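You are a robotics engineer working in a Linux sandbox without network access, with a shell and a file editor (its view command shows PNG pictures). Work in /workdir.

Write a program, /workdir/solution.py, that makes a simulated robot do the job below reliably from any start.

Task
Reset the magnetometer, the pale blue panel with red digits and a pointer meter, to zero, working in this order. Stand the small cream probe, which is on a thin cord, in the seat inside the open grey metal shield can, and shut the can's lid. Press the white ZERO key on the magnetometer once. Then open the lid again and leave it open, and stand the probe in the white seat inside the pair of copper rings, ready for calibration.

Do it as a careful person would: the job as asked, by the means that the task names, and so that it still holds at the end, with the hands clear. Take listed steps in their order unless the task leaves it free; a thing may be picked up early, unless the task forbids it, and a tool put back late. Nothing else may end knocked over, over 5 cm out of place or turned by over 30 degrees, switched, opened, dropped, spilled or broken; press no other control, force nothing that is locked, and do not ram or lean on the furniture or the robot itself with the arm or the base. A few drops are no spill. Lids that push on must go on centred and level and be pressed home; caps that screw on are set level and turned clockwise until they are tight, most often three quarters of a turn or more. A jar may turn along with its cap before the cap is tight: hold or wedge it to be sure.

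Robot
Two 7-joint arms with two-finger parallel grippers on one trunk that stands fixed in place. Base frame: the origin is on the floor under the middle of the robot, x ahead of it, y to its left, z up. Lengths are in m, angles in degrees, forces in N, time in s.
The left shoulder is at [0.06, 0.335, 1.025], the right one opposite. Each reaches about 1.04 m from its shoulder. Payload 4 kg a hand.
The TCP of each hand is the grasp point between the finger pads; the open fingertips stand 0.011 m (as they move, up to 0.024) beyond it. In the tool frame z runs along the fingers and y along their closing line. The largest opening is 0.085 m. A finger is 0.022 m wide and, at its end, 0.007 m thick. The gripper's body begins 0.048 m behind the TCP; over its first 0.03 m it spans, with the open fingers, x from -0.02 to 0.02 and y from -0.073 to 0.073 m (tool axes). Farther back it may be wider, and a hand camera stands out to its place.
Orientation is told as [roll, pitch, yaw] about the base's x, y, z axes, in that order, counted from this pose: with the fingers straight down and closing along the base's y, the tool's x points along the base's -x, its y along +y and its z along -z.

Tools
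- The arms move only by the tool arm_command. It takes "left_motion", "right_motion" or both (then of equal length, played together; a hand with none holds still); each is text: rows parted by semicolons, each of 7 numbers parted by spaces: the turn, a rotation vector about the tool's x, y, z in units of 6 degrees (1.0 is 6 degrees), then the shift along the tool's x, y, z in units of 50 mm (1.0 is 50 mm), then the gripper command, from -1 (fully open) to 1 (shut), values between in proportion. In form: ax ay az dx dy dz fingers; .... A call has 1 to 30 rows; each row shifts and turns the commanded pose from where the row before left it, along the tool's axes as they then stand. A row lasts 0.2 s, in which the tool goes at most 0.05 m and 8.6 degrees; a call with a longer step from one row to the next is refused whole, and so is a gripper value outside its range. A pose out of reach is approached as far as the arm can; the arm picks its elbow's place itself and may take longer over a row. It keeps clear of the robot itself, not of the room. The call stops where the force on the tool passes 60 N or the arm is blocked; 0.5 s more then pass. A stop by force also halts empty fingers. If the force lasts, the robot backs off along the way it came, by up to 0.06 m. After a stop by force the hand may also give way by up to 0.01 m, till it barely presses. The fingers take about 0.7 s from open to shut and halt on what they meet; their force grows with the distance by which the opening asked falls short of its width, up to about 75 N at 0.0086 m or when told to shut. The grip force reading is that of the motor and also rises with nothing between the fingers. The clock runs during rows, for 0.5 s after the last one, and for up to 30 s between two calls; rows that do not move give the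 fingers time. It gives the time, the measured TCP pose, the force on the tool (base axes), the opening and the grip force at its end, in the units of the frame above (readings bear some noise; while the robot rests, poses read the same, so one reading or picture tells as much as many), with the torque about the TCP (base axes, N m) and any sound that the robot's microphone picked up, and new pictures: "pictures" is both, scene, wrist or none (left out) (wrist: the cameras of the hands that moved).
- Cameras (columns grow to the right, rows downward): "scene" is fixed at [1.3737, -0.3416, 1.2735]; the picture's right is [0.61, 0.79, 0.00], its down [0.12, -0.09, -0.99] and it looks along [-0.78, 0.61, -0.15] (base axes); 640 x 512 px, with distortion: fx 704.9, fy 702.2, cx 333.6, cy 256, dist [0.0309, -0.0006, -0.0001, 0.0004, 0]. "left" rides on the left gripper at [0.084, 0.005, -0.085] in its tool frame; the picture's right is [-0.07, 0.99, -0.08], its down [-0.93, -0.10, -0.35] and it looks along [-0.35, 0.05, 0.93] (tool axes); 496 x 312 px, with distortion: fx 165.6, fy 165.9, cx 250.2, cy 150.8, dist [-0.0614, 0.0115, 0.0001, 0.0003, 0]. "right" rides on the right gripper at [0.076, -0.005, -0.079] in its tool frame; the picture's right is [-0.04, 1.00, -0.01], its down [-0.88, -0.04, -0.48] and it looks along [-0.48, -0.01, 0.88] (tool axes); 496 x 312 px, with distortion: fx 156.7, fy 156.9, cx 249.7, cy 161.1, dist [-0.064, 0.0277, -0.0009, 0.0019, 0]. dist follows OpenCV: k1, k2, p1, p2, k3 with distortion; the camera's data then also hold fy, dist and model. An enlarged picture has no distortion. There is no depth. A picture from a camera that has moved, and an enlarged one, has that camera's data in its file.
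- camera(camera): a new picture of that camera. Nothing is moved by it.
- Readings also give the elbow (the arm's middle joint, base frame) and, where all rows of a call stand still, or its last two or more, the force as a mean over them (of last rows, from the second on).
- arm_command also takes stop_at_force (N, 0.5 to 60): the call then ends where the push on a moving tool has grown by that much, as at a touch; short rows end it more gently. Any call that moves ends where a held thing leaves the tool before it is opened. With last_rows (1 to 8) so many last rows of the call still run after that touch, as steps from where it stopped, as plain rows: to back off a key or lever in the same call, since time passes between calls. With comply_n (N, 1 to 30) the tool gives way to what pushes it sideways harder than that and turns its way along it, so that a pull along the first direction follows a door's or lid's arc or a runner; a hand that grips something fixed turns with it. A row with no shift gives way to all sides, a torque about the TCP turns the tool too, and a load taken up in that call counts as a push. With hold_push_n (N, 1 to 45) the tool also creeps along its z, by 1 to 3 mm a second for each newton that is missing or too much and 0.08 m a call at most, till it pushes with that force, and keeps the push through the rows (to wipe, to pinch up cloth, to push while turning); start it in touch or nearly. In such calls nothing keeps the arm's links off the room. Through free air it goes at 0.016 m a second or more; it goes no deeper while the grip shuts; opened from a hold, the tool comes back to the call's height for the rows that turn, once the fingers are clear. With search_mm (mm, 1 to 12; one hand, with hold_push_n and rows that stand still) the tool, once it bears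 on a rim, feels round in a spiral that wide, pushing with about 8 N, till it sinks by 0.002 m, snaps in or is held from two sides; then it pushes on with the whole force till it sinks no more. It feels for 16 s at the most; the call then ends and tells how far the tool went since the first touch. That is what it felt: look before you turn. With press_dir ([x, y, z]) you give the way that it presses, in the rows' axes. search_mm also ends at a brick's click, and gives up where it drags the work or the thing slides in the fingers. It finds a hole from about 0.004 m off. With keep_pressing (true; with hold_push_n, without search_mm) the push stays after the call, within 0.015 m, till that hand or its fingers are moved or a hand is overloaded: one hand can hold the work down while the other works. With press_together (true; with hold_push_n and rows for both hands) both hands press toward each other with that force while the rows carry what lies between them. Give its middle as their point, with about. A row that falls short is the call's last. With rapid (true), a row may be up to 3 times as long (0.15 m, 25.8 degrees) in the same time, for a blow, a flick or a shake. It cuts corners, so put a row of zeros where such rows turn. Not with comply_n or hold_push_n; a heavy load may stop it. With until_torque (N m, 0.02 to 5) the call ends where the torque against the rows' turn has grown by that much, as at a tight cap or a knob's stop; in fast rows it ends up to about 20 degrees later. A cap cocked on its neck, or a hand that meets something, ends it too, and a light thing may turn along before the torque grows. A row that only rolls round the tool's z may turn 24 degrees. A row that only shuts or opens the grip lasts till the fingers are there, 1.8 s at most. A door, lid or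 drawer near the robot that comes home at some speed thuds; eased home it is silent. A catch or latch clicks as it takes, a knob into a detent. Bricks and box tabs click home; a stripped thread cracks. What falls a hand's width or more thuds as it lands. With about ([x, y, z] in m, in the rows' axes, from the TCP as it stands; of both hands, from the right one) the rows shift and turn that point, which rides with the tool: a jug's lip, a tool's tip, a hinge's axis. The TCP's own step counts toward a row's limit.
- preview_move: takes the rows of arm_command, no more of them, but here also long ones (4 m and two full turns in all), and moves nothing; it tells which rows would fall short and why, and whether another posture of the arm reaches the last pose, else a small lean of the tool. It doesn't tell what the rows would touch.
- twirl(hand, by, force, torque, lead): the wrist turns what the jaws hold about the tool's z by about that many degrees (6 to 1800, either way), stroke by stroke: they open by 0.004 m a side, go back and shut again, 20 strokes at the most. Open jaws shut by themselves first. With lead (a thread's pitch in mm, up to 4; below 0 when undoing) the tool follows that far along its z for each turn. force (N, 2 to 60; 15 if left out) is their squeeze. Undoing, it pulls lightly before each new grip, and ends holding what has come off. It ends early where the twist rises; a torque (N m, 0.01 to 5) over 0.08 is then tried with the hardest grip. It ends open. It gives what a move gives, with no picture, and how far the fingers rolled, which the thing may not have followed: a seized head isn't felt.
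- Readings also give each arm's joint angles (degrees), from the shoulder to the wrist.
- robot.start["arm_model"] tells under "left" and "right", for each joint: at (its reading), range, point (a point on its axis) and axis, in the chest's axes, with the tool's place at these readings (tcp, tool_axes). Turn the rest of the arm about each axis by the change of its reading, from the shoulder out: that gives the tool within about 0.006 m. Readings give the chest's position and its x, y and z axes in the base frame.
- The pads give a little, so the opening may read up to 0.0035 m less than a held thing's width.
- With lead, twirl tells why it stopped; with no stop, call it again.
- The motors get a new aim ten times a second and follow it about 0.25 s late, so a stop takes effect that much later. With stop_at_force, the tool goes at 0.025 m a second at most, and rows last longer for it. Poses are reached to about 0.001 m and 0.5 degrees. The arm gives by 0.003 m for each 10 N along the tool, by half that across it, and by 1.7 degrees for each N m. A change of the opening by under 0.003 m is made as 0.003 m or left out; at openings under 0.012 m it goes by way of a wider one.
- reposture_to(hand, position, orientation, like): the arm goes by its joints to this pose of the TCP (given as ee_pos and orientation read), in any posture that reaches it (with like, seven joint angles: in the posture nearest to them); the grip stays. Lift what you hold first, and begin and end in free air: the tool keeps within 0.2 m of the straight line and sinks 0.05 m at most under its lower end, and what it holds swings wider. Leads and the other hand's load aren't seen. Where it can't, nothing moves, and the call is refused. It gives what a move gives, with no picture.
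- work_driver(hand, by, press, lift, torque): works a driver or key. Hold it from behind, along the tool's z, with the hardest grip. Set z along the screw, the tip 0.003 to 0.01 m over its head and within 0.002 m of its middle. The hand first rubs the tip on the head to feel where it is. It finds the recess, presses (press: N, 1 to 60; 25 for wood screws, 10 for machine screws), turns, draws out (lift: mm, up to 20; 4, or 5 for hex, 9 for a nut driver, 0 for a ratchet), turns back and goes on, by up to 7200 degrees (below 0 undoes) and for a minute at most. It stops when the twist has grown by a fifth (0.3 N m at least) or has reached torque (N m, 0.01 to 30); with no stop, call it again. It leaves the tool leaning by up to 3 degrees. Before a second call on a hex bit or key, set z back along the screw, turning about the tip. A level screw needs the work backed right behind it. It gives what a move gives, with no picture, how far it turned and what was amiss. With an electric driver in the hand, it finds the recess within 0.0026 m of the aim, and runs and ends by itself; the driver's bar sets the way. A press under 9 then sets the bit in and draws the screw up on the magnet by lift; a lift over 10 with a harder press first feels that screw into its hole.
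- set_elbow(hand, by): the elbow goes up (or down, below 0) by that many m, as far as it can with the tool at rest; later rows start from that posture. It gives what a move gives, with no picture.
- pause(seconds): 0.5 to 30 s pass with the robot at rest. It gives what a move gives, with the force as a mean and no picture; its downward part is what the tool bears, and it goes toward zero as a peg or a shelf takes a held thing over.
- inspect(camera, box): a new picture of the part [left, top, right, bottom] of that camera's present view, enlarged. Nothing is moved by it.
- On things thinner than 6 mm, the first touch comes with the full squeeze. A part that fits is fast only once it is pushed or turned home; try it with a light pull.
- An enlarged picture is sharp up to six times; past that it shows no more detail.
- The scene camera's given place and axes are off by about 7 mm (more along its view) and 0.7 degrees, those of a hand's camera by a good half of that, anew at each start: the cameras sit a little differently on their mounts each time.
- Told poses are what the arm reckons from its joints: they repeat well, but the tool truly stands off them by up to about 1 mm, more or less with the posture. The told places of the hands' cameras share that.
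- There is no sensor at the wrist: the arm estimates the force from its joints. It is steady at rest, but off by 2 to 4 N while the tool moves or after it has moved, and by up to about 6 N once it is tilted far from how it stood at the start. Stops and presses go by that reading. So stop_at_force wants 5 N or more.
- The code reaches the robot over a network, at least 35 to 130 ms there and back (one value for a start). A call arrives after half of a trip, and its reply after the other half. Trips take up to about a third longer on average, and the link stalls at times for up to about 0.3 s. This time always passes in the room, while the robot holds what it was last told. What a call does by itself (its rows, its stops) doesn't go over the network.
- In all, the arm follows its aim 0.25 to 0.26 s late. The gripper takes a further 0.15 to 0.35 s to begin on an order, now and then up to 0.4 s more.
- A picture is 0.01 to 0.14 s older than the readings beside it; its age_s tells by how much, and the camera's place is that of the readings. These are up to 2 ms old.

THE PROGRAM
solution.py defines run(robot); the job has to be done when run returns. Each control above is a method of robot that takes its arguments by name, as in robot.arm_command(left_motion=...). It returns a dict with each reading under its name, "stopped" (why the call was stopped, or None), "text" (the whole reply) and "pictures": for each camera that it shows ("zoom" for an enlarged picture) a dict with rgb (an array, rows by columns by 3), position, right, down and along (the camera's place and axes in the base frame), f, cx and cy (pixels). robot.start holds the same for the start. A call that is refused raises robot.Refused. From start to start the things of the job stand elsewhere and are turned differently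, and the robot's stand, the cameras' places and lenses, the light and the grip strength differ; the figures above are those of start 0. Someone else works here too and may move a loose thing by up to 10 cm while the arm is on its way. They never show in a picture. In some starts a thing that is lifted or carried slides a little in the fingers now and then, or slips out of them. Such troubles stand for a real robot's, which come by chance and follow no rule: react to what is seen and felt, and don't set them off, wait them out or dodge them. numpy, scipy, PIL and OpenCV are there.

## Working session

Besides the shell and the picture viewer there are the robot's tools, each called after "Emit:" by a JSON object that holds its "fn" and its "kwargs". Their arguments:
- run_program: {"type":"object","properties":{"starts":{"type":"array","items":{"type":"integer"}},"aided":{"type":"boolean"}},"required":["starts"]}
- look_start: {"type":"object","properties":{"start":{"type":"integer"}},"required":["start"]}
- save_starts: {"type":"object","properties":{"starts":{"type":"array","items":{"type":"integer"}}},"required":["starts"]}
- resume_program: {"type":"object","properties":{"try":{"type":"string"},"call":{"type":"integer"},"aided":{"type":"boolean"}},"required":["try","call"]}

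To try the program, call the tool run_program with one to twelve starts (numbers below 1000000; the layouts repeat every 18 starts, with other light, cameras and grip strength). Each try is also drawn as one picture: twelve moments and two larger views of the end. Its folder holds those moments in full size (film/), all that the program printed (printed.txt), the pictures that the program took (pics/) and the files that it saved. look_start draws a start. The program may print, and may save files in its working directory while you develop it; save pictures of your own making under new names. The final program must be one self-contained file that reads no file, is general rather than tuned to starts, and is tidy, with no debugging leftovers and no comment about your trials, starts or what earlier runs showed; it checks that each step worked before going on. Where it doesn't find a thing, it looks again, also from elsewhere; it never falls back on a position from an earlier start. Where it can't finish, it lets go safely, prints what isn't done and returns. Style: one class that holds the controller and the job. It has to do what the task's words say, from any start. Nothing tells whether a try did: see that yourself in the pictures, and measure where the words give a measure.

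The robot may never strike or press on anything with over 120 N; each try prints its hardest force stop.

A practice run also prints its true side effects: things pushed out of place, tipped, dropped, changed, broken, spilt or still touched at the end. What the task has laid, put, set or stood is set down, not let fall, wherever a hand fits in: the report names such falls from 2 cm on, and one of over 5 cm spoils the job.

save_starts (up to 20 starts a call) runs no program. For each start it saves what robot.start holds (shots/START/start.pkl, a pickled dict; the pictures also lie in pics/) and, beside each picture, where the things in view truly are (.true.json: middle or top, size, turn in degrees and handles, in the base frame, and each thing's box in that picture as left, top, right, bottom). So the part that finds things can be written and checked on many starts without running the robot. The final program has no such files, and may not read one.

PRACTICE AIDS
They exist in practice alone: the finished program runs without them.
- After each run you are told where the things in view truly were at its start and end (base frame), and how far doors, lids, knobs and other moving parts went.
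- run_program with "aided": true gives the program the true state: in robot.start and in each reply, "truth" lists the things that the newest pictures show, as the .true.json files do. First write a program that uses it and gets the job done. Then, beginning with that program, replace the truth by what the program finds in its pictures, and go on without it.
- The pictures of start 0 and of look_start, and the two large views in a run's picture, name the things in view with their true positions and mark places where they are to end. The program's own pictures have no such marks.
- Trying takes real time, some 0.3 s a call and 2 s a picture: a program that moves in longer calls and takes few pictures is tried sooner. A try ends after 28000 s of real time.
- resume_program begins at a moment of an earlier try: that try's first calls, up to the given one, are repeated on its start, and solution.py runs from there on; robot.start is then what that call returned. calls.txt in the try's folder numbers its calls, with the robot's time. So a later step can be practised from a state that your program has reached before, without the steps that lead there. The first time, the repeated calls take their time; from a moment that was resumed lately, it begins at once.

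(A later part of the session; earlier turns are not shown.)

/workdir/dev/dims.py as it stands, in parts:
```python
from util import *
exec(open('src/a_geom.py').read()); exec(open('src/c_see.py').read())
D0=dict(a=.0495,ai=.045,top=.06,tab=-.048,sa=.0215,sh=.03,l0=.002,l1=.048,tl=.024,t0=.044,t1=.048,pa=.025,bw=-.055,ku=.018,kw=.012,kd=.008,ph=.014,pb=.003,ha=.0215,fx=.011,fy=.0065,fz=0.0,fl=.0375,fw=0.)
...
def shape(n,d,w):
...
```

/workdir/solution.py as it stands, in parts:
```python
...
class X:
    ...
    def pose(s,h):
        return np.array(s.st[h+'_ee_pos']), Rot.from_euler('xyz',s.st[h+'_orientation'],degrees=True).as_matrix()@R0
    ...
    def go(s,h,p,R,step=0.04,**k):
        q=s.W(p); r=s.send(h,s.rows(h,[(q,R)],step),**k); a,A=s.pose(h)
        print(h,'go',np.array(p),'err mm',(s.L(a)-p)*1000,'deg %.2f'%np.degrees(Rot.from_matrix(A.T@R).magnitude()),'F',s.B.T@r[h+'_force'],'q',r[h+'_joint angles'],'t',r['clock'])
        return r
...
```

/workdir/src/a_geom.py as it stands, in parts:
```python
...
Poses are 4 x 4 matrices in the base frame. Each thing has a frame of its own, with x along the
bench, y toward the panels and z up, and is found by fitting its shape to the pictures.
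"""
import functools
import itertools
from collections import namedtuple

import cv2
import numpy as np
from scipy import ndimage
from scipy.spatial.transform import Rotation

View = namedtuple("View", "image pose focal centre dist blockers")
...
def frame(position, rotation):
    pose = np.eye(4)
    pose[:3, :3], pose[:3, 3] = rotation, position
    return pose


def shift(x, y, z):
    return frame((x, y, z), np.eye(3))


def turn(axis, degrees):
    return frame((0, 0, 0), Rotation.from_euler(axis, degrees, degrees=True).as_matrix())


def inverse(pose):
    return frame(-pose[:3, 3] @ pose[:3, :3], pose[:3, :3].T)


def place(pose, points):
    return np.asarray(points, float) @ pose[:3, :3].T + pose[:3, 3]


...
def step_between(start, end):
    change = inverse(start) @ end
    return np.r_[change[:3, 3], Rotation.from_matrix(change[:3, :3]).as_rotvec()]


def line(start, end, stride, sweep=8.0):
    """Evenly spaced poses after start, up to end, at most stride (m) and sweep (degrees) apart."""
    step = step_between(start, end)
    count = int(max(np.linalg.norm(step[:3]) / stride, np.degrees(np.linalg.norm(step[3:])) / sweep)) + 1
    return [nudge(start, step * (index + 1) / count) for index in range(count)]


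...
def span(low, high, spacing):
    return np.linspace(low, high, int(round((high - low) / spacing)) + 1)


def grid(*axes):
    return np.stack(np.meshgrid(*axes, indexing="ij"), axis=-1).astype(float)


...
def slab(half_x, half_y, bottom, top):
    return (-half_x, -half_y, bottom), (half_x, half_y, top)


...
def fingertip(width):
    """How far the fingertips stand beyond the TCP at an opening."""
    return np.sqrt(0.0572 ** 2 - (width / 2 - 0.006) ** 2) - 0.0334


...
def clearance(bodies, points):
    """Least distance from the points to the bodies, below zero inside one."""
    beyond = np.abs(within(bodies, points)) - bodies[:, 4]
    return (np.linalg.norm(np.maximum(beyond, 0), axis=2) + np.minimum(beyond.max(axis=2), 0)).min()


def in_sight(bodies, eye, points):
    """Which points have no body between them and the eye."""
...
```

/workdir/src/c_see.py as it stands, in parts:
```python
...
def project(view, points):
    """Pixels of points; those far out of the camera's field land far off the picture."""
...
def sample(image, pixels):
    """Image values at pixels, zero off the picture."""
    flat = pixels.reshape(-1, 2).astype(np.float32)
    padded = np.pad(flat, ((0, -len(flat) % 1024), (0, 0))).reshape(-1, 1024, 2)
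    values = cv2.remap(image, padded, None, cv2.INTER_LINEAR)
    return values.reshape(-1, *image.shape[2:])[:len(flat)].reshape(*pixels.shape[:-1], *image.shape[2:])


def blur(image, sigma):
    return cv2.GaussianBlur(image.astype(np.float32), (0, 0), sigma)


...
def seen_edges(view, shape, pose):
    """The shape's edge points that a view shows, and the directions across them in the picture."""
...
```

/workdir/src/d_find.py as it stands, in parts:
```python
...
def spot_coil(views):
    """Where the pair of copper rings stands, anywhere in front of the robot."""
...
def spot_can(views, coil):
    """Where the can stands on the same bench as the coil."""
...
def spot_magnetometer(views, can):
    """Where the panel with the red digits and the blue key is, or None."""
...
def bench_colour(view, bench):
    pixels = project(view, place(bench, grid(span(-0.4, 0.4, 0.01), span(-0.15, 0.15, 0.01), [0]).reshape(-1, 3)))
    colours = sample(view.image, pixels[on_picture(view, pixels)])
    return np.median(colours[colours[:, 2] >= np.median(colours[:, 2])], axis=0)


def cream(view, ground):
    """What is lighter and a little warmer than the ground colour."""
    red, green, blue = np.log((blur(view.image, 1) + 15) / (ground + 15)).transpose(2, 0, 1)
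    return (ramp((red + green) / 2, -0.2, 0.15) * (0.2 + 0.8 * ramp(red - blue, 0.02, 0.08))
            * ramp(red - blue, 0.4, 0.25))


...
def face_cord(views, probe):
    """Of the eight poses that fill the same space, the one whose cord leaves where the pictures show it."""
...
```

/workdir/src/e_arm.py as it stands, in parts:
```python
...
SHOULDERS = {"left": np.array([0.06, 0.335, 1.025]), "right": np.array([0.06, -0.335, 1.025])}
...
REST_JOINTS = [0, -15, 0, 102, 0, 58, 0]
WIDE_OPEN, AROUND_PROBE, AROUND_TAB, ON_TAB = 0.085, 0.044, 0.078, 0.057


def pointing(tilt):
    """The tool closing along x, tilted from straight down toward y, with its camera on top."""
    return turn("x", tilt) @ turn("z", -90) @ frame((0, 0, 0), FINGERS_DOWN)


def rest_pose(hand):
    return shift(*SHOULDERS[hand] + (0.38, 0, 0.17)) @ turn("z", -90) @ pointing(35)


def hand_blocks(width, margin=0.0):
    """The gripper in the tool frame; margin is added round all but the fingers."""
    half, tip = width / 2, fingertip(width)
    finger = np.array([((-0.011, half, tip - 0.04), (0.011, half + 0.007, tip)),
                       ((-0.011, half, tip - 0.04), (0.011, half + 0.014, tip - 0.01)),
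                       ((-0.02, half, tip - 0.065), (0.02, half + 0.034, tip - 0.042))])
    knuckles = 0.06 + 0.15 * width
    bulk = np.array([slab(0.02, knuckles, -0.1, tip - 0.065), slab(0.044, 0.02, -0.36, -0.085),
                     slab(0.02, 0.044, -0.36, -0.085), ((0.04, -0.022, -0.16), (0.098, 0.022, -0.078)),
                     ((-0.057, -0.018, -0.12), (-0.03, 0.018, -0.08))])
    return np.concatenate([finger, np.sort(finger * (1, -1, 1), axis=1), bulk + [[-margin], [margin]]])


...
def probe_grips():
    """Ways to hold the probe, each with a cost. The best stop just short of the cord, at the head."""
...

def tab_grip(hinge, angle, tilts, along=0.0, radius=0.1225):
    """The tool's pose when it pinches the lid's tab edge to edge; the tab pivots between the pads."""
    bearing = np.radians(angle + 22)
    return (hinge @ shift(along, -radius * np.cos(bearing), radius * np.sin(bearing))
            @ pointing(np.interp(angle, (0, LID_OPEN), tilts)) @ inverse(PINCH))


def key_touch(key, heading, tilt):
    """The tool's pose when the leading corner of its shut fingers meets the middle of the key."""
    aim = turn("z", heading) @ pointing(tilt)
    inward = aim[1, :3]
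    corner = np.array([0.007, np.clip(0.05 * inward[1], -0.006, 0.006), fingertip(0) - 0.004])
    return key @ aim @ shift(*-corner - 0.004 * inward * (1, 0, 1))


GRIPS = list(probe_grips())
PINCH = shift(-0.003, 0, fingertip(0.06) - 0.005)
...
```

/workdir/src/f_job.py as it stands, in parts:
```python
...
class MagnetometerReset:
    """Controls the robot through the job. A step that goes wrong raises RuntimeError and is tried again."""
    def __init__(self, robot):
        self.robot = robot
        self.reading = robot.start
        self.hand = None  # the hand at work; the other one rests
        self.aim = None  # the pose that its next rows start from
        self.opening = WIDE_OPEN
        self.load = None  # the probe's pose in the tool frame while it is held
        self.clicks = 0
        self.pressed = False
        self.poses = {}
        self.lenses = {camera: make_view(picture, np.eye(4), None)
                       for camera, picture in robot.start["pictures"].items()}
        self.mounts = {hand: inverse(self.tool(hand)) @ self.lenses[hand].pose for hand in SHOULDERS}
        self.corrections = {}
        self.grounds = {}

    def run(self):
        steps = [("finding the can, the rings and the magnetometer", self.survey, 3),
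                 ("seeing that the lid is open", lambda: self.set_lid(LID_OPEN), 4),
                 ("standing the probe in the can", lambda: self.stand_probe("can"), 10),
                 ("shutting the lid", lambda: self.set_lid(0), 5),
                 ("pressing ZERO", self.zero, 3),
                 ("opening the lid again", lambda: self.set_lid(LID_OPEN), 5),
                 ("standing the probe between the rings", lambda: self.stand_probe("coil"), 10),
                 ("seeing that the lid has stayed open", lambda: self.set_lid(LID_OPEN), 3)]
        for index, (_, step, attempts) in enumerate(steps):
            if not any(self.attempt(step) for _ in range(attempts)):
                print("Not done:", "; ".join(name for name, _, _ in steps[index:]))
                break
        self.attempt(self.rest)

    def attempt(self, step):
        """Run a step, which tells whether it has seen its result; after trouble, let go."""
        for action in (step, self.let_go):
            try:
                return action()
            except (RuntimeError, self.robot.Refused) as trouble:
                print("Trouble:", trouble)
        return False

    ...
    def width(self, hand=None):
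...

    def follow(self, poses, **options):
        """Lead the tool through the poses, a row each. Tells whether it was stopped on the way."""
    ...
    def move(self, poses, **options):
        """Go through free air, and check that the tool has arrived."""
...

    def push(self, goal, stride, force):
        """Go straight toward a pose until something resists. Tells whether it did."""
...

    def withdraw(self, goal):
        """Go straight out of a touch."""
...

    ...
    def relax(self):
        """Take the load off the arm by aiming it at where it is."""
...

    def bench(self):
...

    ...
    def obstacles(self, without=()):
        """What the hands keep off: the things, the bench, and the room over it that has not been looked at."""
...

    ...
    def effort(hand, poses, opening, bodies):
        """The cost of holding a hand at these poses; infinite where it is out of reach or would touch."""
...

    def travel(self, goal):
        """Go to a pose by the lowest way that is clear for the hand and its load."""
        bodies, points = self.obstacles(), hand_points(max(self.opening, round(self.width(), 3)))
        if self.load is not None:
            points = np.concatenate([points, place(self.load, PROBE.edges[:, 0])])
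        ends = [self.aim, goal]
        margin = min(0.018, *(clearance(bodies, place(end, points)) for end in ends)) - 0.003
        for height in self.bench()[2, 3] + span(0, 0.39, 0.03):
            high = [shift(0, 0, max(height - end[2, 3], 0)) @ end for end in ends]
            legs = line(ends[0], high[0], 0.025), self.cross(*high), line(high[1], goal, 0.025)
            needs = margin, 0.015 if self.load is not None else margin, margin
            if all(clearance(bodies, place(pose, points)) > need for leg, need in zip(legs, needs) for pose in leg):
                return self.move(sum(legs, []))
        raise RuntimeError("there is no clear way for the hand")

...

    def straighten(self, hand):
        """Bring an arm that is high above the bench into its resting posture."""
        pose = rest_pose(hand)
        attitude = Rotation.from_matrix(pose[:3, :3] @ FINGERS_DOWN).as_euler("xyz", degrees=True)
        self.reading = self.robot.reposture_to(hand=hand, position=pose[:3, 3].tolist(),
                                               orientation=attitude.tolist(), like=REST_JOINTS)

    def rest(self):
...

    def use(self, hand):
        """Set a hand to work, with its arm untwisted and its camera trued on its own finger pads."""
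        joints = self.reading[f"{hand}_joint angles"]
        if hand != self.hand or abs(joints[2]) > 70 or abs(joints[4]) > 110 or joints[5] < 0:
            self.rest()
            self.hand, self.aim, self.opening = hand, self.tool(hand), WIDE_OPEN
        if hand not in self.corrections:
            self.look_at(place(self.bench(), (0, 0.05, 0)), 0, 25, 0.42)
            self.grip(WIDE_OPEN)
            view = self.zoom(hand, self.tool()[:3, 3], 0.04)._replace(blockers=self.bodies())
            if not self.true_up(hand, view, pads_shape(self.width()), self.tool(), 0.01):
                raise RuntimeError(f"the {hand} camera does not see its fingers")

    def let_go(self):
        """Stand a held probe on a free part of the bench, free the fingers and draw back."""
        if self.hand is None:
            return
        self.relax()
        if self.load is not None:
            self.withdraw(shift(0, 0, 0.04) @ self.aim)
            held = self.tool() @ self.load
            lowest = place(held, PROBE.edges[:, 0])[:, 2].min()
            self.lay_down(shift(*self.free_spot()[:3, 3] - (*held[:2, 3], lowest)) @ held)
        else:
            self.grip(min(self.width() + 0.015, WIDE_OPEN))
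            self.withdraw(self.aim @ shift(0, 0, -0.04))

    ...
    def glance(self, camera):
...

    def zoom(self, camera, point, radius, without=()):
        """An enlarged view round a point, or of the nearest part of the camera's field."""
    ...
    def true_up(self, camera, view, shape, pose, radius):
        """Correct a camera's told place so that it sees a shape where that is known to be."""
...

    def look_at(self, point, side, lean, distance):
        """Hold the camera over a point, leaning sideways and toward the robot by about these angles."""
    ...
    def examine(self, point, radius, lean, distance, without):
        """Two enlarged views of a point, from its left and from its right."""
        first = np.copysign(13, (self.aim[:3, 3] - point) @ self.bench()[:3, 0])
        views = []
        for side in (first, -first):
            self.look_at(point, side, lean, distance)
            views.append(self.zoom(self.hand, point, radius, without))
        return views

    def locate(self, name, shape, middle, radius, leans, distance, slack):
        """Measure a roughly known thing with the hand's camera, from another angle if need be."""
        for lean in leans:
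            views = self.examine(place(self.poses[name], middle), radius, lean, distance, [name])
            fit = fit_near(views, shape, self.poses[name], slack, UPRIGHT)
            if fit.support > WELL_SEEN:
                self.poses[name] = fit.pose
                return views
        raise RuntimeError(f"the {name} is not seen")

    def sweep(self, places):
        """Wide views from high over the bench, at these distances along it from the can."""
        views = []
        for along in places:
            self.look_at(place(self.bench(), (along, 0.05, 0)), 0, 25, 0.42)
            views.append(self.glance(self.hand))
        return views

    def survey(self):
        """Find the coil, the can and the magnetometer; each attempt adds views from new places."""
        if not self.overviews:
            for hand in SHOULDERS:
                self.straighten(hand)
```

```bash
cd /workdir && python3 - <<'E'
s=open('src/f_job.py').read()
s=s[:s.index('    def survey(self):')]+'''    def survey(self):
        """Find the coil, the can and the magnetometer; each attempt adds views from new places."""
        self.rest()
        for hand in SHOULDERS:
            self.straighten(hand, (0, 20, -20)[self.retries])
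            self.overviews.append(self.glance(hand))
        for closer in (False, True):
            if closer:
                self.use(min(SHOULDERS, key=lambda hand: np.linalg.norm(self.poses["can"][:3, 3] - SHOULDERS[hand])))
                self.overviews += self.sweep(np.array([-1, 1]) * (0.11 + 0.06 * self.retries))
            coil = spot_coil(self.overviews)
            self.poses = {"coil": coil, "can": spot_can(self.overviews, coil)}
        views = self.locate("can", CAN, (0, 0.04, 0.06), 0.13, 0.36, 0.03)
        self.poses["lid"] = fit_lid(views, self.poses["can"])[0].pose
        self.poses["coil"] = frame((*coil[:2, 3], self.bench()[2, 3] + COIL_OVER_BENCH), self.bench()[:3, :3])
        self.align_scene("can", CAN, 0.04)
        self.grounds["scene"] = bench_colour(self.lenses["scene"], self.bench())
        panel = spot_magnetometer(self.overviews, self.poses["can"])
        if panel is not None:
            self.poses["magnetometer"] = panel
        return panel is not None

    # ------------------------------------------------------------ the probe

    def is_probe(self, view, fit):
        """Whether a fit is good, and the hand's camera sees cream where the probe should be."""
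        core = place(fit.pose, grid([0], [0], span(0.005, 0.085, 0.005)).reshape(-1, 3))
        shown = project(view, core[in_sight(view.blockers, view.pose[:3, 3], core)])
        return (fit.support > WELL_SEEN and len(shown) > 0
                and np.percentile(sample(cream(view, self.grounds[self.hand]), shown), 80) > 0.15)

    def find_probe(self):
        """Search the bench for the probe, wherever and however it stands or lies."""
        middle, back = step_between(self.bench(), self.poses["magnetometer"])[:2]
        cameras = [self.hand] * 3 + ["scene"]
        views = [*self.sweep(np.array([-0.15, 0, 0.15]) + 0.08 * np.sin(2 * self.retries)), self.glance("scene")]
        tints = [cream(view, self.grounds[camera]) for view, camera in zip(views, cameras)]
        for spot in spot_probes(views, tints, self.bench() @ shift(middle, back, 0)):
            close = [*self.examine(spot, 0.085, 22, 0.28, ()), self.zoom("scene", spot, 0.1)]
            tints = [cream(view, self.grounds[camera]) for view, camera in zip(close, cameras[1:])]
            fit = fit_probe(close, tints, self.bench(), spot)
            if any(self.is_probe(view, fit) for view in close[:2]):
                probe = self.poses["probe"] = face_cord(close, fit.pose)
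                if probe[2, 2] > 0.97 and 0.004 < probe[2, 3] - self.bench()[2, 3] < 0.016:
                    floor = (*probe[:2, 3], self.bench()[2, 3] + HOLDER_OVER_BENCH)
                    self.poses.setdefault("holder", frame(floor, self.bench()[:3, :3]))
                return
        raise RuntimeError("the probe is not seen")

    def measure_probe(self, guess, doubt):
        """The probe's pose close to a guess, by the hand's and the scene camera; None if it is not there."""
        middle = place(guess, (0, 0, PROBE_LENGTH / 2))
        views = [self.zoom(self.hand, middle, 0.06, ["probe"]), self.zoom("scene", middle, 0.08, ["probe"])]
        leans = [(0, 0.05 * angle, 0, angle, 0, 0) for angle in (-0.12, -0.06, 0.06, 0.12)]
        fit = fit_near(views, PROBE, guess, 0.012, doubt, leans)
        return fit.pose if self.is_probe(views[0], fit) else None

    def confirm_probe(self, guess):
        self.poses.pop("probe", None)
        probe = self.measure_probe(guess, LOOSE)
        if probe is None:
            raise RuntimeError("the probe is not where it was expected")
        self.poses["probe"] = probe

    def free_spot(self):
        """The place on the bench near the can that is farthest from all things."""
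        spots = [self.bench() @ shift(x, y, 0) for x in span(-0.2, 0.2, 0.02) for y in span(-0.07, 0.07, 0.02)]
        return max(spots, key=lambda spot: clearance(self.bodies(["probe"]), spot[None, :3, 3]))

    def plan_transfer(self, goals, stops):
        """The hand, grip and target of the first move on the cheapest way to a goal, by way of the stops."""
        stations, bodies = [self.poses["probe"], *goals, *stops], self.obstacles(["probe"])
        ways = list(itertools.product(SHOULDERS, GRIPS))

        def cost(station, hand, grip):
            tool = station @ grip.quarter @ grip.tool
            poses = [tool, tool @ shift(0, 0, -STANDOFF), *(shift(0, 0, rise) @ tool for rise in (0.04, 0.08, 0.12))]
            return self.effort(hand, poses, AROUND_PROBE, bodies) + grip.cost + 0.2 * (hand != self.hand)

        costs = np.array([[cost(station, *way) for way in ways] for station in stations])
        links = costs[:, None] + costs[None] + 3
        target = csgraph.dijkstra(links.min(axis=2), indices=range(1, len(goals) + 1), min_only=True,
                                  return_predecessors=True)[1][0]
        return (*ways[links[0, target].argmin()], stations[target]) if target > 0 else None

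    def pick(self, grip):
        self.grip(AROUND_PROBE)
        self.travel(self.poses["probe"] @ grip.quarter @ grip.tool @ shift(0, 0, -STANDOFF))
        self.confirm_probe(self.poses["probe"])
        tool = self.poses.pop("probe") @ grip.quarter @ grip.tool
        near = tool @ shift(0, 0, 0.01 - STANDOFF)
        self.move(line(self.aim, near, 0.005) + line(near, tool, 0.005), stop_at_force=15)
        self.grip(0)
        if abs(self.width() - PROBE_WIDTH) > 0.006:
            raise RuntimeError("the fingers missed the probe")
        self.load = inverse(grip.tool)
        self.withdraw(shift(0, 0, STANDOFF) @ self.aim)

    def release(self):
        self.load = None
        self.grip(AROUND_PROBE)
        self.withdraw(self.aim @ shift(0, 0, -STANDOFF))

    def check_load(self):
        """See how the probe sits in the fingers now, since it may have slid."""
        probe = self.measure_probe(self.tool() @ self.load, BETWEEN_PADS)
        if probe is not None:
            self.load = inverse(self.tool()) @ probe

    def holding(self, target, height):
        """The tool's pose that holds the probe this high over a target."""
        return shift(0, 0, height) @ target @ inverse(self.load)

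    def lay_down(self, target):
        self.travel(self.holding(target, 0.025))
        self.check_load()
        self.move(line(self.aim, self.holding(target, 0.012), 0.01, 3))
        self.push(self.holding(target, -0.008), 0.003, 7)
        self.release()

    def insert(self, seat):
        """Lower the held probe to the floor of a seat, feeling round if it lands on the rim."""
        self.travel(self.holding(seat, SEAT_DEPTH + 0.015))
        for x, y in FEELERS:
            self.check_load()
            target = seat @ shift(x, y, 0)
            self.move(line(self.aim, self.holding(target, SEAT_DEPTH + 0.006), 0.01, 3))
            if not self.push(self.holding(target, SEAT_DEPTH - 0.008), 0.003, 7):
                self.push(self.holding(target, -0.006), 0.004, 7)
            if (self.tool() @ self.load)[2, 3] < seat[2, 3] + 0.006:
                return self.release()
            self.withdraw(self.holding(target, SEAT_DEPTH + 0.012))
        raise RuntimeError("the probe does not go into the seat")

    def seated(self, name):
        """Whether the probe was last seen standing in a seat; in the can, with its cord toward the lid's gap."""
        if "probe" not in self.poses:
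            return False
        probe = inverse(self.poses[name]) @ self.poses["probe"]
        return np.abs(probe[:3, 3]).max() < 0.009 and probe[2, 2] > 0.97 and (name != "can" or probe[0, 0] > 0.7)

    def stand_probe(self, name):
        """Make one move toward the seat of the can or the coil, and tell whether the probe stands there."""
        if self.load is not None:
            self.let_go()
        if "probe" not in self.poses:
            self.find_probe()
        if self.seated(name):
            return True
        turns = [self.poses[name] @ turn("z", quarter) for quarter in (0, 90, 180, 270)]
        goals, stops = (turns[:1], turns[1:]) if name == "can" else (turns, [])
        plan = self.plan_transfer(goals, []) or self.plan_transfer(goals, stops + lying_poses(self.free_spot()))
        if plan is None:
            del self.poses["probe"]
            raise RuntimeError("no hand can take the probe as it lies")
        hand, grip, target = plan
        self.use(hand)
        into_seat = any(target is pose for pose in turns)
        if into_seat:
            quarter = inverse(self.poses[name]) @ target
            self.locate(name, SEATS[name], (0, 0, 0.02), 0.07, 0.24, 0.02)
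            self.align_scene(name, SEATS[name], 0.012)
            target = self.poses[name] @ quarter
        self.pick(grip)
        (self.insert if into_seat else self.lay_down)(target @ grip.quarter)
        self.confirm_probe(target)
        return self.seated(name)

    # ------------------------------------------------------------ the lid

    def measure_lid(self):
        middle = place(self.poses["lid"], (0, -0.05, 0.025))
        fit, angle = fit_lid(self.examine(middle, 0.11, 25, 0.27, ["lid"]), self.poses["can"])
        if fit.support < WELL_SEEN:
            raise RuntimeError("the lid is not seen")
        self.poses["lid"] = fit.pose
        return angle

    def swing(self, hinge, tilts, start, end, pace, **options):
        """Lead the tab along its arc from where the pads have rolled to, by pace degrees a row."""
        along, *outward = (inverse(hinge) @ self.tool() @ PINCH)[:3, 3]
        stopped = self.follow([tab_grip(hinge, angle, tilts, along, np.hypot(*outward))
                               for angle in np.linspace(start, end, int(abs(end - start) / pace) + 2)[1:]], **options)
        if self.width() < ON_TAB + 0.001:
            raise RuntimeError("the lid's tab slipped out of the fingers")
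        return not stopped

    def set_lid(self, goal):
        """Tell whether the lid is seen shut (goal 0) or open; if not, take it there by its tab."""
        angle = self.measure_lid()
        if angle > goal - 14 if goal else angle < (3 if self.latched else 1):
            return True
        hinge, bodies = self.poses["can"] @ HINGE, self.obstacles(["lid"])

        def cost(hand, *tilts):
            poses = [tab_grip(hinge, at, tilts, 0, radius) for at in (0, 50, 115) for radius in (TAB_RADIUS, 0.16)]
            return (self.effort(hand, poses, AROUND_TAB, bodies) + 0.3 * (hand != self.hand)
                    + (abs(tilts[0] - 55) + abs(tilts[1] - 35)) / 60)

        hand, *tilts = cheapest(cost, SHOULDERS, (45, 50, 55), (35, 42, 48, 54, 60))
        self.use(hand)
        self.locate("can", CAN, (0, 0, 0.02), 0.07, 0.24, 0.02) if False else None
        hinge = self.poses["lid"] @ turn("x", angle)
        self.grip(AROUND_TAB)
        self.travel(tab_grip(hinge, angle, tilts, 0, TAB_RADIUS + 0.03))
        self.move(line(self.aim, tab_grip(hinge, angle, tilts), 0.005), stop_at_force=12)
        if angle < 8 < goal:
            self.grip(0)
            self.swing(hinge, tilts, angle, 12, 1.5, stop_at_force=55)
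            angle = 12
        self.grip(ON_TAB)
        clicks, stages = self.clicks, np.linspace(angle, goal or min(angle, 8), int(abs(goal - angle) / 14) + 2)
        for start, end in zip(stages, stages[1:]):
            if not self.swing(hinge, tilts, start, end, 4):
                raise RuntimeError("something stops the lid")
        if not goal:
            self.swing(hinge, tilts, stages[-1], -2.5, 0.7, stop_at_force=20)
            if self.clicks == clicks:
                self.grip(0)
                self.push(shift(0, 0, -0.018) @ self.aim, 0.0015, 35)
            self.latched = self.clicks > clicks
        self.poses["lid"] = hinge @ turn("x", -goal)
        self.relax()
        self.grip(AROUND_TAB)
        self.withdraw(tab_grip(hinge, goal, tilts, 0, TAB_RADIUS + 0.03))
        return False

    # ------------------------------------------------------------ the ZERO key

    def read_display(self):
        """The glow of the red digits over the display, from 0 to 1."""
        panel = self.poses["magnetometer"]
        view = self.zoom(self.hand, place(panel, DISPLAY), 0.07)
        spots = place(panel, DISPLAY + grid(span(-0.08, 0.08, 0.0005), [0], span(-0.014, 0.014, 0.0005)))
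        glow = sample(blur(view.image[..., 0] - view.image[..., 2], 1.5), project(view, spots))
        if glow.max() < 40:
            raise RuntimeError("the display is not seen")
        return np.maximum(glow, 0) / glow.max()

    def face_display(self):
        self.look_at(place(self.poses["magnetometer"], DISPLAY), 0, 50, 0.27)

    def press_key(self):
        bodies = self.obstacles()

        def poses(heading, tilt):
            key = self.poses["magnetometer"]
            ready = key_touch(key @ shift(0, -0.01, 0), heading, tilt)
            return ready @ shift(0, 0, -STANDOFF), ready, key_touch(key, heading, tilt)

        def cost(hand, heading, tilt):
            return (self.effort(hand, poses(heading, tilt), 0, bodies) + 0.3 * (hand != self.hand)
                    + abs(heading) / 100 + abs(tilt - 48) / 50)

        choices = range(-40, 41, 10), range(44, 61, 2)
        self.use(cheapest(cost, SHOULDERS, *choices)[0])
        view = self.locate("magnetometer", KEYS, (0.03, 0, 0), 0.075, 0.25, 0.025, lean=48)[0]
        key, bodies = self.poses["magnetometer"], self.obstacles()
        white, blue = sample(blur(view.image, 8), project(view, place(key, [(0, 0, 0), BLUE_KEY])))
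        if white[0] < 1.3 * blue[0]:
            raise RuntimeError("the key beside the blue one is not white")
        _, heading, tilt = cheapest(cost, [self.hand], *choices)
        away, ready, _ = poses(heading, tilt)
        self.face_display()
        before = self.read_display()
        self.grip(0)
        self.travel(away)
        self.move(line(self.aim, ready, 0.01))
        deepest = key_touch(key @ shift(0, 0.008 + 0.006 * self.retries, 0), heading, tilt)
        clicks, back = self.clicks, line(deepest, deepest @ shift(0, 0, -STANDOFF), 0.015)
        self.follow(line(self.aim, deepest, 0.0025) + back, stop_at_force=14 + 14 * self.retries, last_rows=len(back))
        self.aim, self.pressed = self.tool(), True
        if self.clicks == clicks:
            self.face_display()
            self.pressed = self.read_display().sum() > 1.3 * before.sum()

    def zero(self):
        """Press the key, unless it has taken already, and wait till the display has come to rest."""
        if not self.pressed:
            self.press_key()
        if not self.pressed:
            return False
        self.face_display()
        shown = [self.read_display()]
        for _ in range(12):
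            self.robot.pause(seconds=3)
            shown.append(self.read_display())
            if len(shown) > 2 and np.ptp(shown[-3:], axis=0).max() < 0.3:
                return True
        return False


def run(robot):
    MagnetometerReset(robot).run()
'''
s=s.replace('''        self.use(hand)
        self.locate("can", CAN, (0, 0, 0.02), 0.07, 0.24, 0.02) if False else None
''','''        if hand != self.hand:
            self.use(hand)
            angle = self.measure_lid()
''')
s=s.replace('''        self.pressed = False
        self.poses = {}
''','''        self.retries = 0
        self.latched = False
        self.pressed = False
        self.poses = {}
''').replace('''        self.grounds = {}
''','''        self.grounds = {}
        self.overviews = [self.view(camera, picture, ()) for camera, picture in robot.start["pictures"].items()]
''').replace('''            if not any(self.attempt(step) for _ in range(attempts)):''','''            if not any(self.attempt(step, retries) for retries in range(attempts)):''').replace('self.attempt(self.rest)','self.attempt(self.rest, 0)').replace('''    def attempt(self, step):
        """Run a step, which tells whether it has seen its result; after trouble, let go."""
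''','''    def attempt(self, step, retries):
        """Run a step, which tells whether it has seen its result; after trouble, let go."""
        self.retries = retries
''')
s=s.replace('''        margin = min(0.018, *(clearance(bodies, place(end, points)) for end in ends)) - 0.003
''','''        rising, sinking = (min(clearance(bodies, place(end, points)), 0.002) - 0.003 for end in ends)
        needs = rising, 0.008 if self.load is None else 0.018, sinking
''').replace('''            needs = margin, 0.015 if self.load is not None else margin, margin
''','')
s=s.replace('def straighten(self, hand):','def straighten(self, hand, heading=0):').replace('pose = rest_pose(hand)\n','pose = rest_pose(hand, heading)\n')
s=s.replace('''            self.look_at(place(self.bench(), (0, 0.05, 0)), 0, 25, 0.42)
            self.grip(WIDE_OPEN)
''','''            self.grounds[hand] = bench_colour(self.sweep([0.05 * self.retries])[0], self.bench())
''')
s=s.replace('''            self.grip(min(self.width() + 0.015, WIDE_OPEN))
            self.withdraw(self.aim @ shift(0, 0, -0.04))''','''            if self.opening < self.width() - 0.002:
                self.grip(min(self.width() + 0.016, WIDE_OPEN))
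            self.withdraw(self.aim @ shift(0, 0, -STANDOFF))''').replace('self.withdraw(shift(0, 0, 0.04) @ self.aim)','self.withdraw(shift(0, 0, STANDOFF) @ self.aim)')
a=s.index('    def locate(');b=s.index('    def sweep(')
s=s[:a]+'''    def locate(self, name, shape, middle, radius, distance, slack, lean=15):
        """Measure a roughly known thing with the hand's camera, and give the views."""
        views = self.examine(place(self.poses[name], middle), radius, lean, distance, [name])
        fit = fit_near(views, shape, self.poses[name], slack, UPRIGHT)
        if fit.support < WELL_SEEN:
            raise RuntimeError(f"the {name} is not seen")
        self.poses[name] = fit.pose
        return views

    def align_scene(self, name, shape, slack):
        """Make the scene camera agree with the hand's camera on where a thing is, if it sees that thing."""
        view = self.zoom("scene", self.poses[name][:3, 3], 0.08 + slack, [name])
        self.true_up("scene", view, shape, self.poses[name], slack)

'''+s[b:]
s=s.replace('''        """Two enlarged views of a point, from its left and from its right."""''','''        """Two enlarged views of a point, from its left and its right, and from elsewhere on each retry."""''').replace('self.look_at(point, side, lean, distance)','self.look_at(point, side, lean + 10 * np.sin(2 * self.retries), distance)')
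open('src/f_job.py','w').write(s)

s=open('src/e_arm.py').read()
s=s.replace('''def rest_pose(hand):
    return shift(*SHOULDERS[hand] + (0.38, 0, 0.17)) @ turn("z", -90) @ pointing(35)''','''def rest_pose(hand, heading=0):
    return shift(*SHOULDERS[hand]) @ turn("z", heading - 90) @ shift(0, 0.38, 0.17) @ pointing(35)''')
s=s.replace('''                       ((-0.02, half, tip - 0.065), (0.02, half + 0.034, tip - 0.042))])
    knuckles = 0.06 + 0.15 * width
    bulk = np.array([slab(0.02, knuckles, -0.1, tip - 0.065), slab''','''                       ((-0.02, half, tip - 0.065), (0.02, 0.043 + 0.35 * width, tip - 0.042)),
                       ((-0.02, 0, tip - 0.085), (0.02, 0.055 + 0.17 * width, tip - 0.065))])
    bulk = np.array([slab(0.02, 0.061 + 0.12 * width, -0.1, tip - 0.085), slab''')
s=s.replace('along=0.0, radius=0.1225','along=0.0, radius=TAB_RADIUS').replace('''0.078, 0.057
''','''0.078, 0.057
STANDOFF = 0.04
LID_OPEN, TAB_RADIUS = 108, 0.1225
PINCH = shift(-0.003, 0, fingertip(0.06) - 0.005)
FEELERS = 0.0022 * np.array([(0, 0), (0, 0), (0, 1), (0, -1), (1, 0), (-1, 0), (0, 2), (0, -2),
                             (1, 1), (-1, 1), (1, -1), (-1, -1), (0, 3), (0, -3)])
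''')
s=s[:s.index('GRIPS = list')]+'''def lying_poses(spot):
    """The probe lying on a spot, at any heading, with its cord to either side or up."""
    return [spot @ turn("z", heading) @ shift(0, PROBE_LENGTH / 2, PROBE_WIDTH / 2) @ turn("x", 90) @ turn("z", roll)
            for heading in range(0, 360, 45) for roll in (0, 90, 180)]


def cheapest(cost, *choices):
    best = min(itertools.product(*choices), key=lambda choice: cost(*choice))
    if cost(*best) == np.inf:
        raise RuntimeError("no hand can get there")
    return best


GRIPS = list(probe_grips())
'''
open('src/e_arm.py','w').write(s)
s=open('src/c_see.py').read()
s=s.replace('''pictures

def make_view''','''pictures

# How far a guess may be off along (m) and about (rad) its own axes.
UPRIGHT = (0.02, 0.02, 0.02, 0, 0, 0.05)
LOOSE = (0.01, 0.01, 0.01, 0.05, 0.05, 0.05)
BETWEEN_PADS = (0.002, 0.01, 0.01, 0.05, 0, 0)
WELL_SEEN = 0.5  # the share of a shape's edges that a fit has to find


def make_view''')
open('src/c_see.py','w').write(s)
s=open('src/a_geom.py').read()
s=s.replace('from scipy import ndimage\n','from scipy import ndimage\nfrom scipy.sparse import csgraph\n')
open('src/a_geom.py','w').write(s)
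E
cat > dev/wrap.py <<'E'


import builtins, pickle, time
np.set_printoptions(precision=1,suppress=True,linewidth=220)
def log(*a):
    with open('log.txt','a') as f: builtins.print(*a,file=f)
def print(*a): log('!!',*a); builtins.print(*a)
_T={};_M=[None];_J=[None];_N=[0]
def _truth(r):
    tr=r.get('truth')
    if tr:
        for t in (tr['things'] if isinstance(tr,dict) else tr): _T[t['name']]=t
def _bench():
    REF={('shield can seat','top'):(0,0,0),('shield can lid','pivot'):(0,.052,.062),('calibration coil seat','top'):(-.26,-.03,.025),('magnetometer zero key','handles'):(-.045,.215,.07),('magnetometer zero key','centre'):(-.045,.2175,.07)}
    if not _T: return _J[0].poses.get('can',np.eye(4))
    P=np.array([v for k,v in REF.items() if k[0] in _T],float);Q=np.array([np.ravel(_T[k[0]][k[1]]) for k in REF if k[0] in _T])
    a,b=P-P.mean(0),Q-Q.mean(0); th=np.arctan2((a[:,0]*b[:,1]-a[:,1]*b[:,0]).sum(),(a[:,:2]*b[:,:2]).sum())
    M=turn('z',np.degrees(th));M[:3,3]=Q.mean(0)-M[:3,:3]@P.mean(0);return M
def _p(pose):
    if pose is None: return 'None'
    s=step_between(_bench(),pose);return f'{s[:3]*1000} {np.degrees(s[3:])}'
def _tp():
    t=_T.get('fluxgate probe')
    return f"true centre {place(inverse(_bench()),t['centre'])*1000} tilt {t.get('tilt')}" if t else ''
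class _R:
    def __init__(s,r): s.r=r;s.start=r.start;s.Refused=r.Refused;_truth(r.start)
    def __getattr__(s,n):
        def f(**k):
            r=getattr(s.r,n)(**k);_truth(r);J=_J[0];_N[0]+=1
            if n in('arm_command','reposture_to'):
                h=k.get('hand',J.hand);B=_bench()
                log('   #%d t%.0f'%(_N[0],r['clock']),h[0],place(inverse(B),r[h+'_ee_pos'])*1000,'F',np.round(r[h+'_force']@B[:3,:3]).astype(int),'w%.1f'%(r[h+'_width']*1000),'q',np.round(r[h+'_joint angles']).astype(int),(r['stopped'] or '')[11:85],r['text'].partition('heard:')[2].partition('\n')[0],_T.get('shield can lid',{}).get('now',''))
            return r
        return f
def _keep(name,views,shape,pose,**more):
    name='%03d_%s'%(_N[0],name);ims=[]
    pickle.dump(dict(views=[tuple(v._replace(image=v.image.astype(np.uint8))) for v in views],pose=pose,bench=_bench(),truth=dict(_T),grounds=_J[0].grounds,hand=_J[0].hand,poses=_J[0].poses,**more),open(name+'.pkl','wb'))
    for v in views:
        im=np.ascontiguousarray(v.image.astype(np.uint8)[...,::-1])
        for u in project(v,seen_edges(v,shape,pose)[0]): cv2.circle(im,tuple(np.round(u*8).astype(int)),9,(0,255,0),-1,cv2.LINE_AA,3)
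        ims.append(cv2.resize(im,(im.shape[1]*312//im.shape[0],312),interpolation=cv2.INTER_AREA))
    cv2.imwrite(name+'.jpg',np.hstack(ims));return name
def _wrap():
    G=globals();o={k:G[k] for k in('fit_near','fit_lid','fit_probe','face_cord','spot_coil','spot_can','spot_magnetometer','cheapest','spot_probes')}
    def fit_near(views,shape,guess,*a):
        f=o['fit_near'](views,shape,guess,*a);n=[k for k in('CAN','COIL','KEYS','PROBE') if G[k] is shape] or ['pads']
        log(_keep(n[0],views,shape,f.pose,guess=guess,args=a),len(views),_p(f.pose),'sup %.2f'%f.support,'moved',step_between(guess,f.pose)[:3]*1000,*(['centre',place(inverse(_bench())@f.pose,(0,0,.045))*1000,_tp()] if shape is PROBE else []));return f
    def fit_lid(views,can):
        f,a=o['fit_lid'](views,can);log(_keep('LID',views,LID,f.pose),_p(f.pose),'sup %.2f'%f.support,_T.get('shield can lid',{}).get('now'));return f,a
    def fit_probe(views,tints,bench,spot):
        t=time.process_time();f=o['fit_probe'](views,tints,bench,spot);log(_keep('find',views,PROBE,f.pose,spot=spot),_p(f.pose),'sup %.2f'%f.support,'centre',place(inverse(_bench())@f.pose,(0,0,.045))*1000,_tp(),'cpu %.1f'%(time.process_time()-t));return f
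    def spot_probes(views,tints,zone):
        _keep('sweep',views,CAN,_J[0].poses['can'],zone=zone);return o['spot_probes'](views,tints,zone)
    def simple(k,show):
        def f(*a):
            r=o[k](*a);log(k,show(r));return r
        return f
    G.update(fit_near=fit_near,fit_lid=fit_lid,fit_probe=fit_probe,spot_probes=spot_probes,cheapest=simple('cheapest',str),**{k:simple(k,_p) for k in('face_cord','spot_coil','spot_can','spot_magnetometer')})
_wrap()
class Dev(MagnetometerReset):
    def attempt(s,step,retries):
        r=super().attempt(step,retries);log('== attempt',retries,r,'t',s.reading['clock']);return r
    def plan_transfer(s,g,st):
        t=time.process_time();r=super().plan_transfer(g,st)
        log('plan',r and (r[0],'quarter',np.degrees(step_between(np.eye(4),r[1].quarter)[5]).round().item(),'tcp',r[1].tool[:3,3]*1000,'tilt',np.degrees(np.arccos(-r[1].tool[2,2])).round().item(),'cost %.2f'%r[1].cost,_p(r[2])),'cpu %.1f'%(time.process_time()-t));return r
    def read_display(s):
        r=super().read_display();log('display',r.sum(),np.abs(r-getattr(s,'_d',r)).max());s._d=r;return r
def run(robot):
    _T.clear();_N[0]=0
    _J[0]=Dev(_R(robot));_J[0].run()
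E
cat > dev/build.sh <<'E'
#!/bin/bash
# build.sh [dev files...]
cd /workdir; python3 - "$@" <<'P'
import glob,sys
s='\n\n\n'.join(open(f).read().strip('\n') for f in sorted(glob.glob('src/*.py')))+'\n'
open('dev/clean.py','w').write(s)
open('solution.py','w').write(s+''.join(open(f'dev/{f}.py').read() for f in sys.argv[1:]))
P
python3 -c "import solution" ; rm -rf __pycache__; wc -l dev/clean.py
E
chmod +x dev/build.sh; dev/build.sh wrap; df -h /workdir | tail -1
```

```text
1165 dev/clean.py
/dev/vda        252G  2.2G   79G   3% /
```

Emit:
{"fn": "run_program", "kwargs": {"starts": [4], "aided": true}}

```text
start 4: the program crashed; ended at 82 s after 34 calls; force stops 0; side effects: none; picture: runs/010_start4/film.png
truly, at the start (base frame, m): fluxgate probe middle [0.699, 0.402, 0.911], turned -42.0 degrees; shield can seat top [0.489, 0.483, 0.908], turned -42.0 degrees; shield can lid middle [0.552, 0.564, 1.011], turned to 108.9 degrees (shut 0.0, open 115.0); magnetometer zero key middle [0.602, 0.674, 0.978], slid to -0.0 (shut 0.0, open 0.002); calibration coil seat top [0.276, 0.635, 0.933], turned -42.0 degrees; radiation counter volts dial middle [0.552, 0.709, 1.2], turned to -75.0 degrees (shut -75.0, open 75.0); radiation counter count key middle [0.646, 0.634, 1.19], slid to -0.0 (shut 0.0, open 0.002); radiation counter power switch middle [0.474, 0.787, 1.19], turned to -7.0 degrees (shut -7.0, open 7.0); magnetometer coil dial middle [0.529, 0.729, 0.988], turned to -75.0 degrees (shut -75.0, open 75.0); magnetometer scale key middle [0.646, 0.634, 0.978], slid to -0.0 (shut 0.0, open 0.002)
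truly, at the end (base frame, m): fluxgate probe middle [0.699, 0.402, 0.911], turned -42.0 degrees; shield can seat top [0.489, 0.483, 0.908], turned -42.0 degrees; shield can lid middle [0.552, 0.564, 1.011], turned to 108.9 degrees (shut 0.0, open 115.0); magnetometer zero key middle [0.602, 0.674, 0.978], slid to -0.0 (shut 0.0, open 0.002); calibration coil seat top [0.276, 0.635, 0.933], turned -42.0 degrees; radiation counter count key middle [0.646, 0.634, 1.19], slid to -0.0 (shut 0.0, open 0.002); radiation counter volts dial middle [0.552, 0.709, 1.2], turned to -75.0 degrees (shut -75.0, open 75.0); magnetometer scale key middle [0.646, 0.634, 0.978], slid to -0.0 (shut 0.0, open 0.002)
truly, parts that move: shield can lid turns from 0 (shut) to 115 (open) degrees: 108.9 at the start, 108.9 to 108.9 on the way, 108.9 at the end; magnetometer zero key slides from 0 (shut) to 2 (open) mm: -0 at the start, -0 to -0 on the way, -0 at the end; radiation counter volts dial turns from -75 (shut) to 75 (open) degrees: -75 at the start, -75 to -75 on the way, -75 at the end; radiation counter count key slides from 0 (shut) to 2 (open) mm: -0 at the start, -0 to -0 on the way, -0 at the end; radiation counter power switch turns from -7 (shut) to 7 (open) degrees: -7 at the start, -7 to -7 on the way, -7 at the end; magnetometer coil dial turns from -75 (shut) to 75 (open) degrees: -75 at the start, -75 to -75 on the way, -75 at the end; magnetometer scale key slides from 0 (shut) to 2 (open) mm: -0 at the start, -0 to -0 on the way, -0 at the end; magnetometer power switch turns from -7 (shut) to 7 (open) degrees: 7 at the start, 7 to 7 on the way, 7 at the end
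Traceback (most recent call last):
  File "solution.py", line 1235, in run
    _J[0]=Dev(_R(robot));_J[0].run()
                         ~~~~~~~~~^^
  File "solution.py", line 642, in run
    if not any(self.attempt(step, retries) for retries in range(attempts)):
           ~~~^^^^^^^^^^^^^^^^^^^^^^^^^^^^^^^^^^^^^^^^^^^^^^^^^^^^^^^^^^^^
  File "solution.py", line 642, in <genexpr>
    if not any(self.attempt(step, retries) for retries in range(attempts)):
               ~~~~~~~~~~~~^^^^^^^^^^^^^^^
  File "solution.py", line 1227, in attempt
    r=super().attempt(step,retries);log('== attempt',retries,r,'t',s.reading['clock']);return r
  File "solution.py", line 652, in attempt
    return action()
  File "solution.py", line 635, in <lambda>
    ("standing the probe in the can", lambda: self.stand_probe("can"), 10),
                                              ~~~~~~~~~~~~~~~~^^^^^^^
  File "solution.py", line 1031, in stand_probe
    self.locate(name, SEATS[name], (0, 0, 0.02), 0.07, 0.24, 0.02)
                      ^^^^^
NameError: name 'SEATS' is not defined. Did you mean: 'SEAT'?
```

```bash
cd /workdir && wc -l src/*; cat runs/010_start4/log.txt | cut -c1-200; python3 - <<'E'
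s=open('src/f_job.py').read()
s=s.replace('SEATS[name]','shape').replace('def stand_probe(self, name):','def stand_probe(self, name, shape):').replace('stand_probe("can")','stand_probe("can", CAN)').replace('stand_probe("coil")','stand_probe("coil", COIL)')
open('src/f_job.py','w').write(s)
E
dev/build.sh wrap; python3 -m pyflakes dev/clean.py
```

```text
  149 src/a_geom.py
   55 src/b_shapes.py
  159 src/c_see.py
  142 src/d_find.py
  100 src/e_arm.py
  560 src/f_job.py
 1165 total
   #1 t9 l [  62.6 -142.9  287.6] F [ 0 -2 -1] w85.1 q [  0 -15   1 102   0  58   1]   108.9
   #3 t16 r [ 512.3 -639.8  287. ] F [-1  0  0] w85.1 q [  0 -15   1 102   0  58   1]   108.9
spot_coil [-253.9  -36.7   27.3] [0.  0.  0.6]
spot_can [ 2.9 -2.5  2.3] [0.  0.  0.6]
   #5 t25 l [   4.9 -141.1  217.7] F [ 2 -2  1] w85.1 q [-25 -13 -39 113  31  61 -75]   108.9
007_pads 1 [   2.1 -143.1  217.5] [-103.6 -104.2  -37.8] sup 0.96 moved [-1.6 -2.8 -1.1]
   #8 t28 l [-106.3  -68.1  256. ] F [ 1 -2 -1] w85.1 q [-25 -11  -4 100  11  70 -30]   108.9
   #10 t30 l [ 114.7 -140.5  216.8] F [ 0 -3  1] w85.1 q [ -6   7 -42 100  47  76 -96]   108.9
spot_coil [-258.9  -34.6   23.7] [ 0.   0.  -0.9]
spot_can [-1.2 -0.1 -1.3] [ 0.   0.  -0.9]
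   #12 t41 l [ 78.5 -84.2 286.6] F [ 0 -2 -1] w85.1 q [-19   4 -35  83  30  80 -65]   108.9
   #14 t43 l [-82.7 -82.6 285.9] F [ 1 -2  0] w85.1 q [-32 -14 -15  98  12  70 -32]   108.9
015_CAN 2 [-1.7 -1.1 -0.1] [0.  0.  0.1] sup 0.74 moved [-0.5 -1.   1.2]
015_LID [-1.7 52.2 61.4] [-107.4   -0.     0.1] sup 0.77 108.9
016_CAN 1 [-10.8  -9.9  -6.6] [0.  0.  0.1] sup 0.85 moved [-9.1 -8.8 -6.5]
spot_magnetometer [-41.9 210.3  78.9] [0.  0.  0.1]
== attempt 0 True t 43.2
   #17 t47 l [-61.6 -31.9 224.2] F [ 0 -1  0] w85.1 q [-35 -11 -23 113  25  47 -48]   108.9
   #19 t49 l [ 59.6 -32.1 224.7] F [ 0 -2  0] w85.1 q [-27   4 -39 100  43  61 -76]   108.9
020_LID [-1.1 51.9 61.5] [-107.5   -0.     0.1] sup 0.78 108.9
== attempt 0 True t 49.3
   #21 t52 l [-152.   -65.8  256. ] F [ 1 -2 -1] w85.1 q [-41 -14  -7 102   5  67 -15]   108.9
   #23 t55 l [  -1.1 -140.2  214. ] F [ 0 -2  0] w85.1 q [-46 -20 -49 114  20  55 -60]   108.9
   #25 t57 l [ 149.  -139.5  215.3] F [ 0 -3  1] w85.1 q [ -96  -22 -104   94   14   60  -66]   108.9
   #28 t59 l [148.  -40.5 182.1] F [-1 -4  0] w85.1 q [-122  -25 -115   92    6   51  -51]   108.9
   #30 t62 l [273.1 -39.5 181.9] F [ 0 -3  1] w85.1 q [-132  -38 -123   68   -4   63  -52]   108.9
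032_find [207.9  80.2 -42.2] [0.8 0.3 0.4] sup 0.70 centre [208.2  79.6   2.8] true centre [210.   80.7   3. ] tilt 0 cpu 8.2
face_cord [207.9  80.2 -42.2] [0.8 0.3 0.4]
plan ('left', 'quarter', 0.0, 'tcp', array([  0. , -16.8,  99.5]), 'tilt', 38.0, 'cost 0.08', '[-1.7 -1.1 -0.1] [0.  0.  0.1]') cpu 1.9
   #33 t75 l [  62.9 -144.3  287. ] F [ 1  0 -1] w85.1 q [-107   25 -136  101   36   67  -33]   108.9
   #34 t82 l [  63.4 -142.5  287.1] F [ 0 -2 -1] w85.1 q [  0 -15   1 102  -1  58   2]   108.9
1165 dev/clean.py
python3.13: No module named pyflakes
```

```bash
cd /workdir && python3 - <<'E'
s=open('src/f_job.py').read()
s=s.replace('''        if hand != self.hand:
            self.use(hand)
            angle = self.measure_lid()
''','''        measured_by = self.hand
        self.use(hand)
        if hand != measured_by:
            angle = self.measure_lid()
''')
open('src/f_job.py','w').write(s)
E
dev/build.sh wrap
```

```text
1166 dev/clean.py
```

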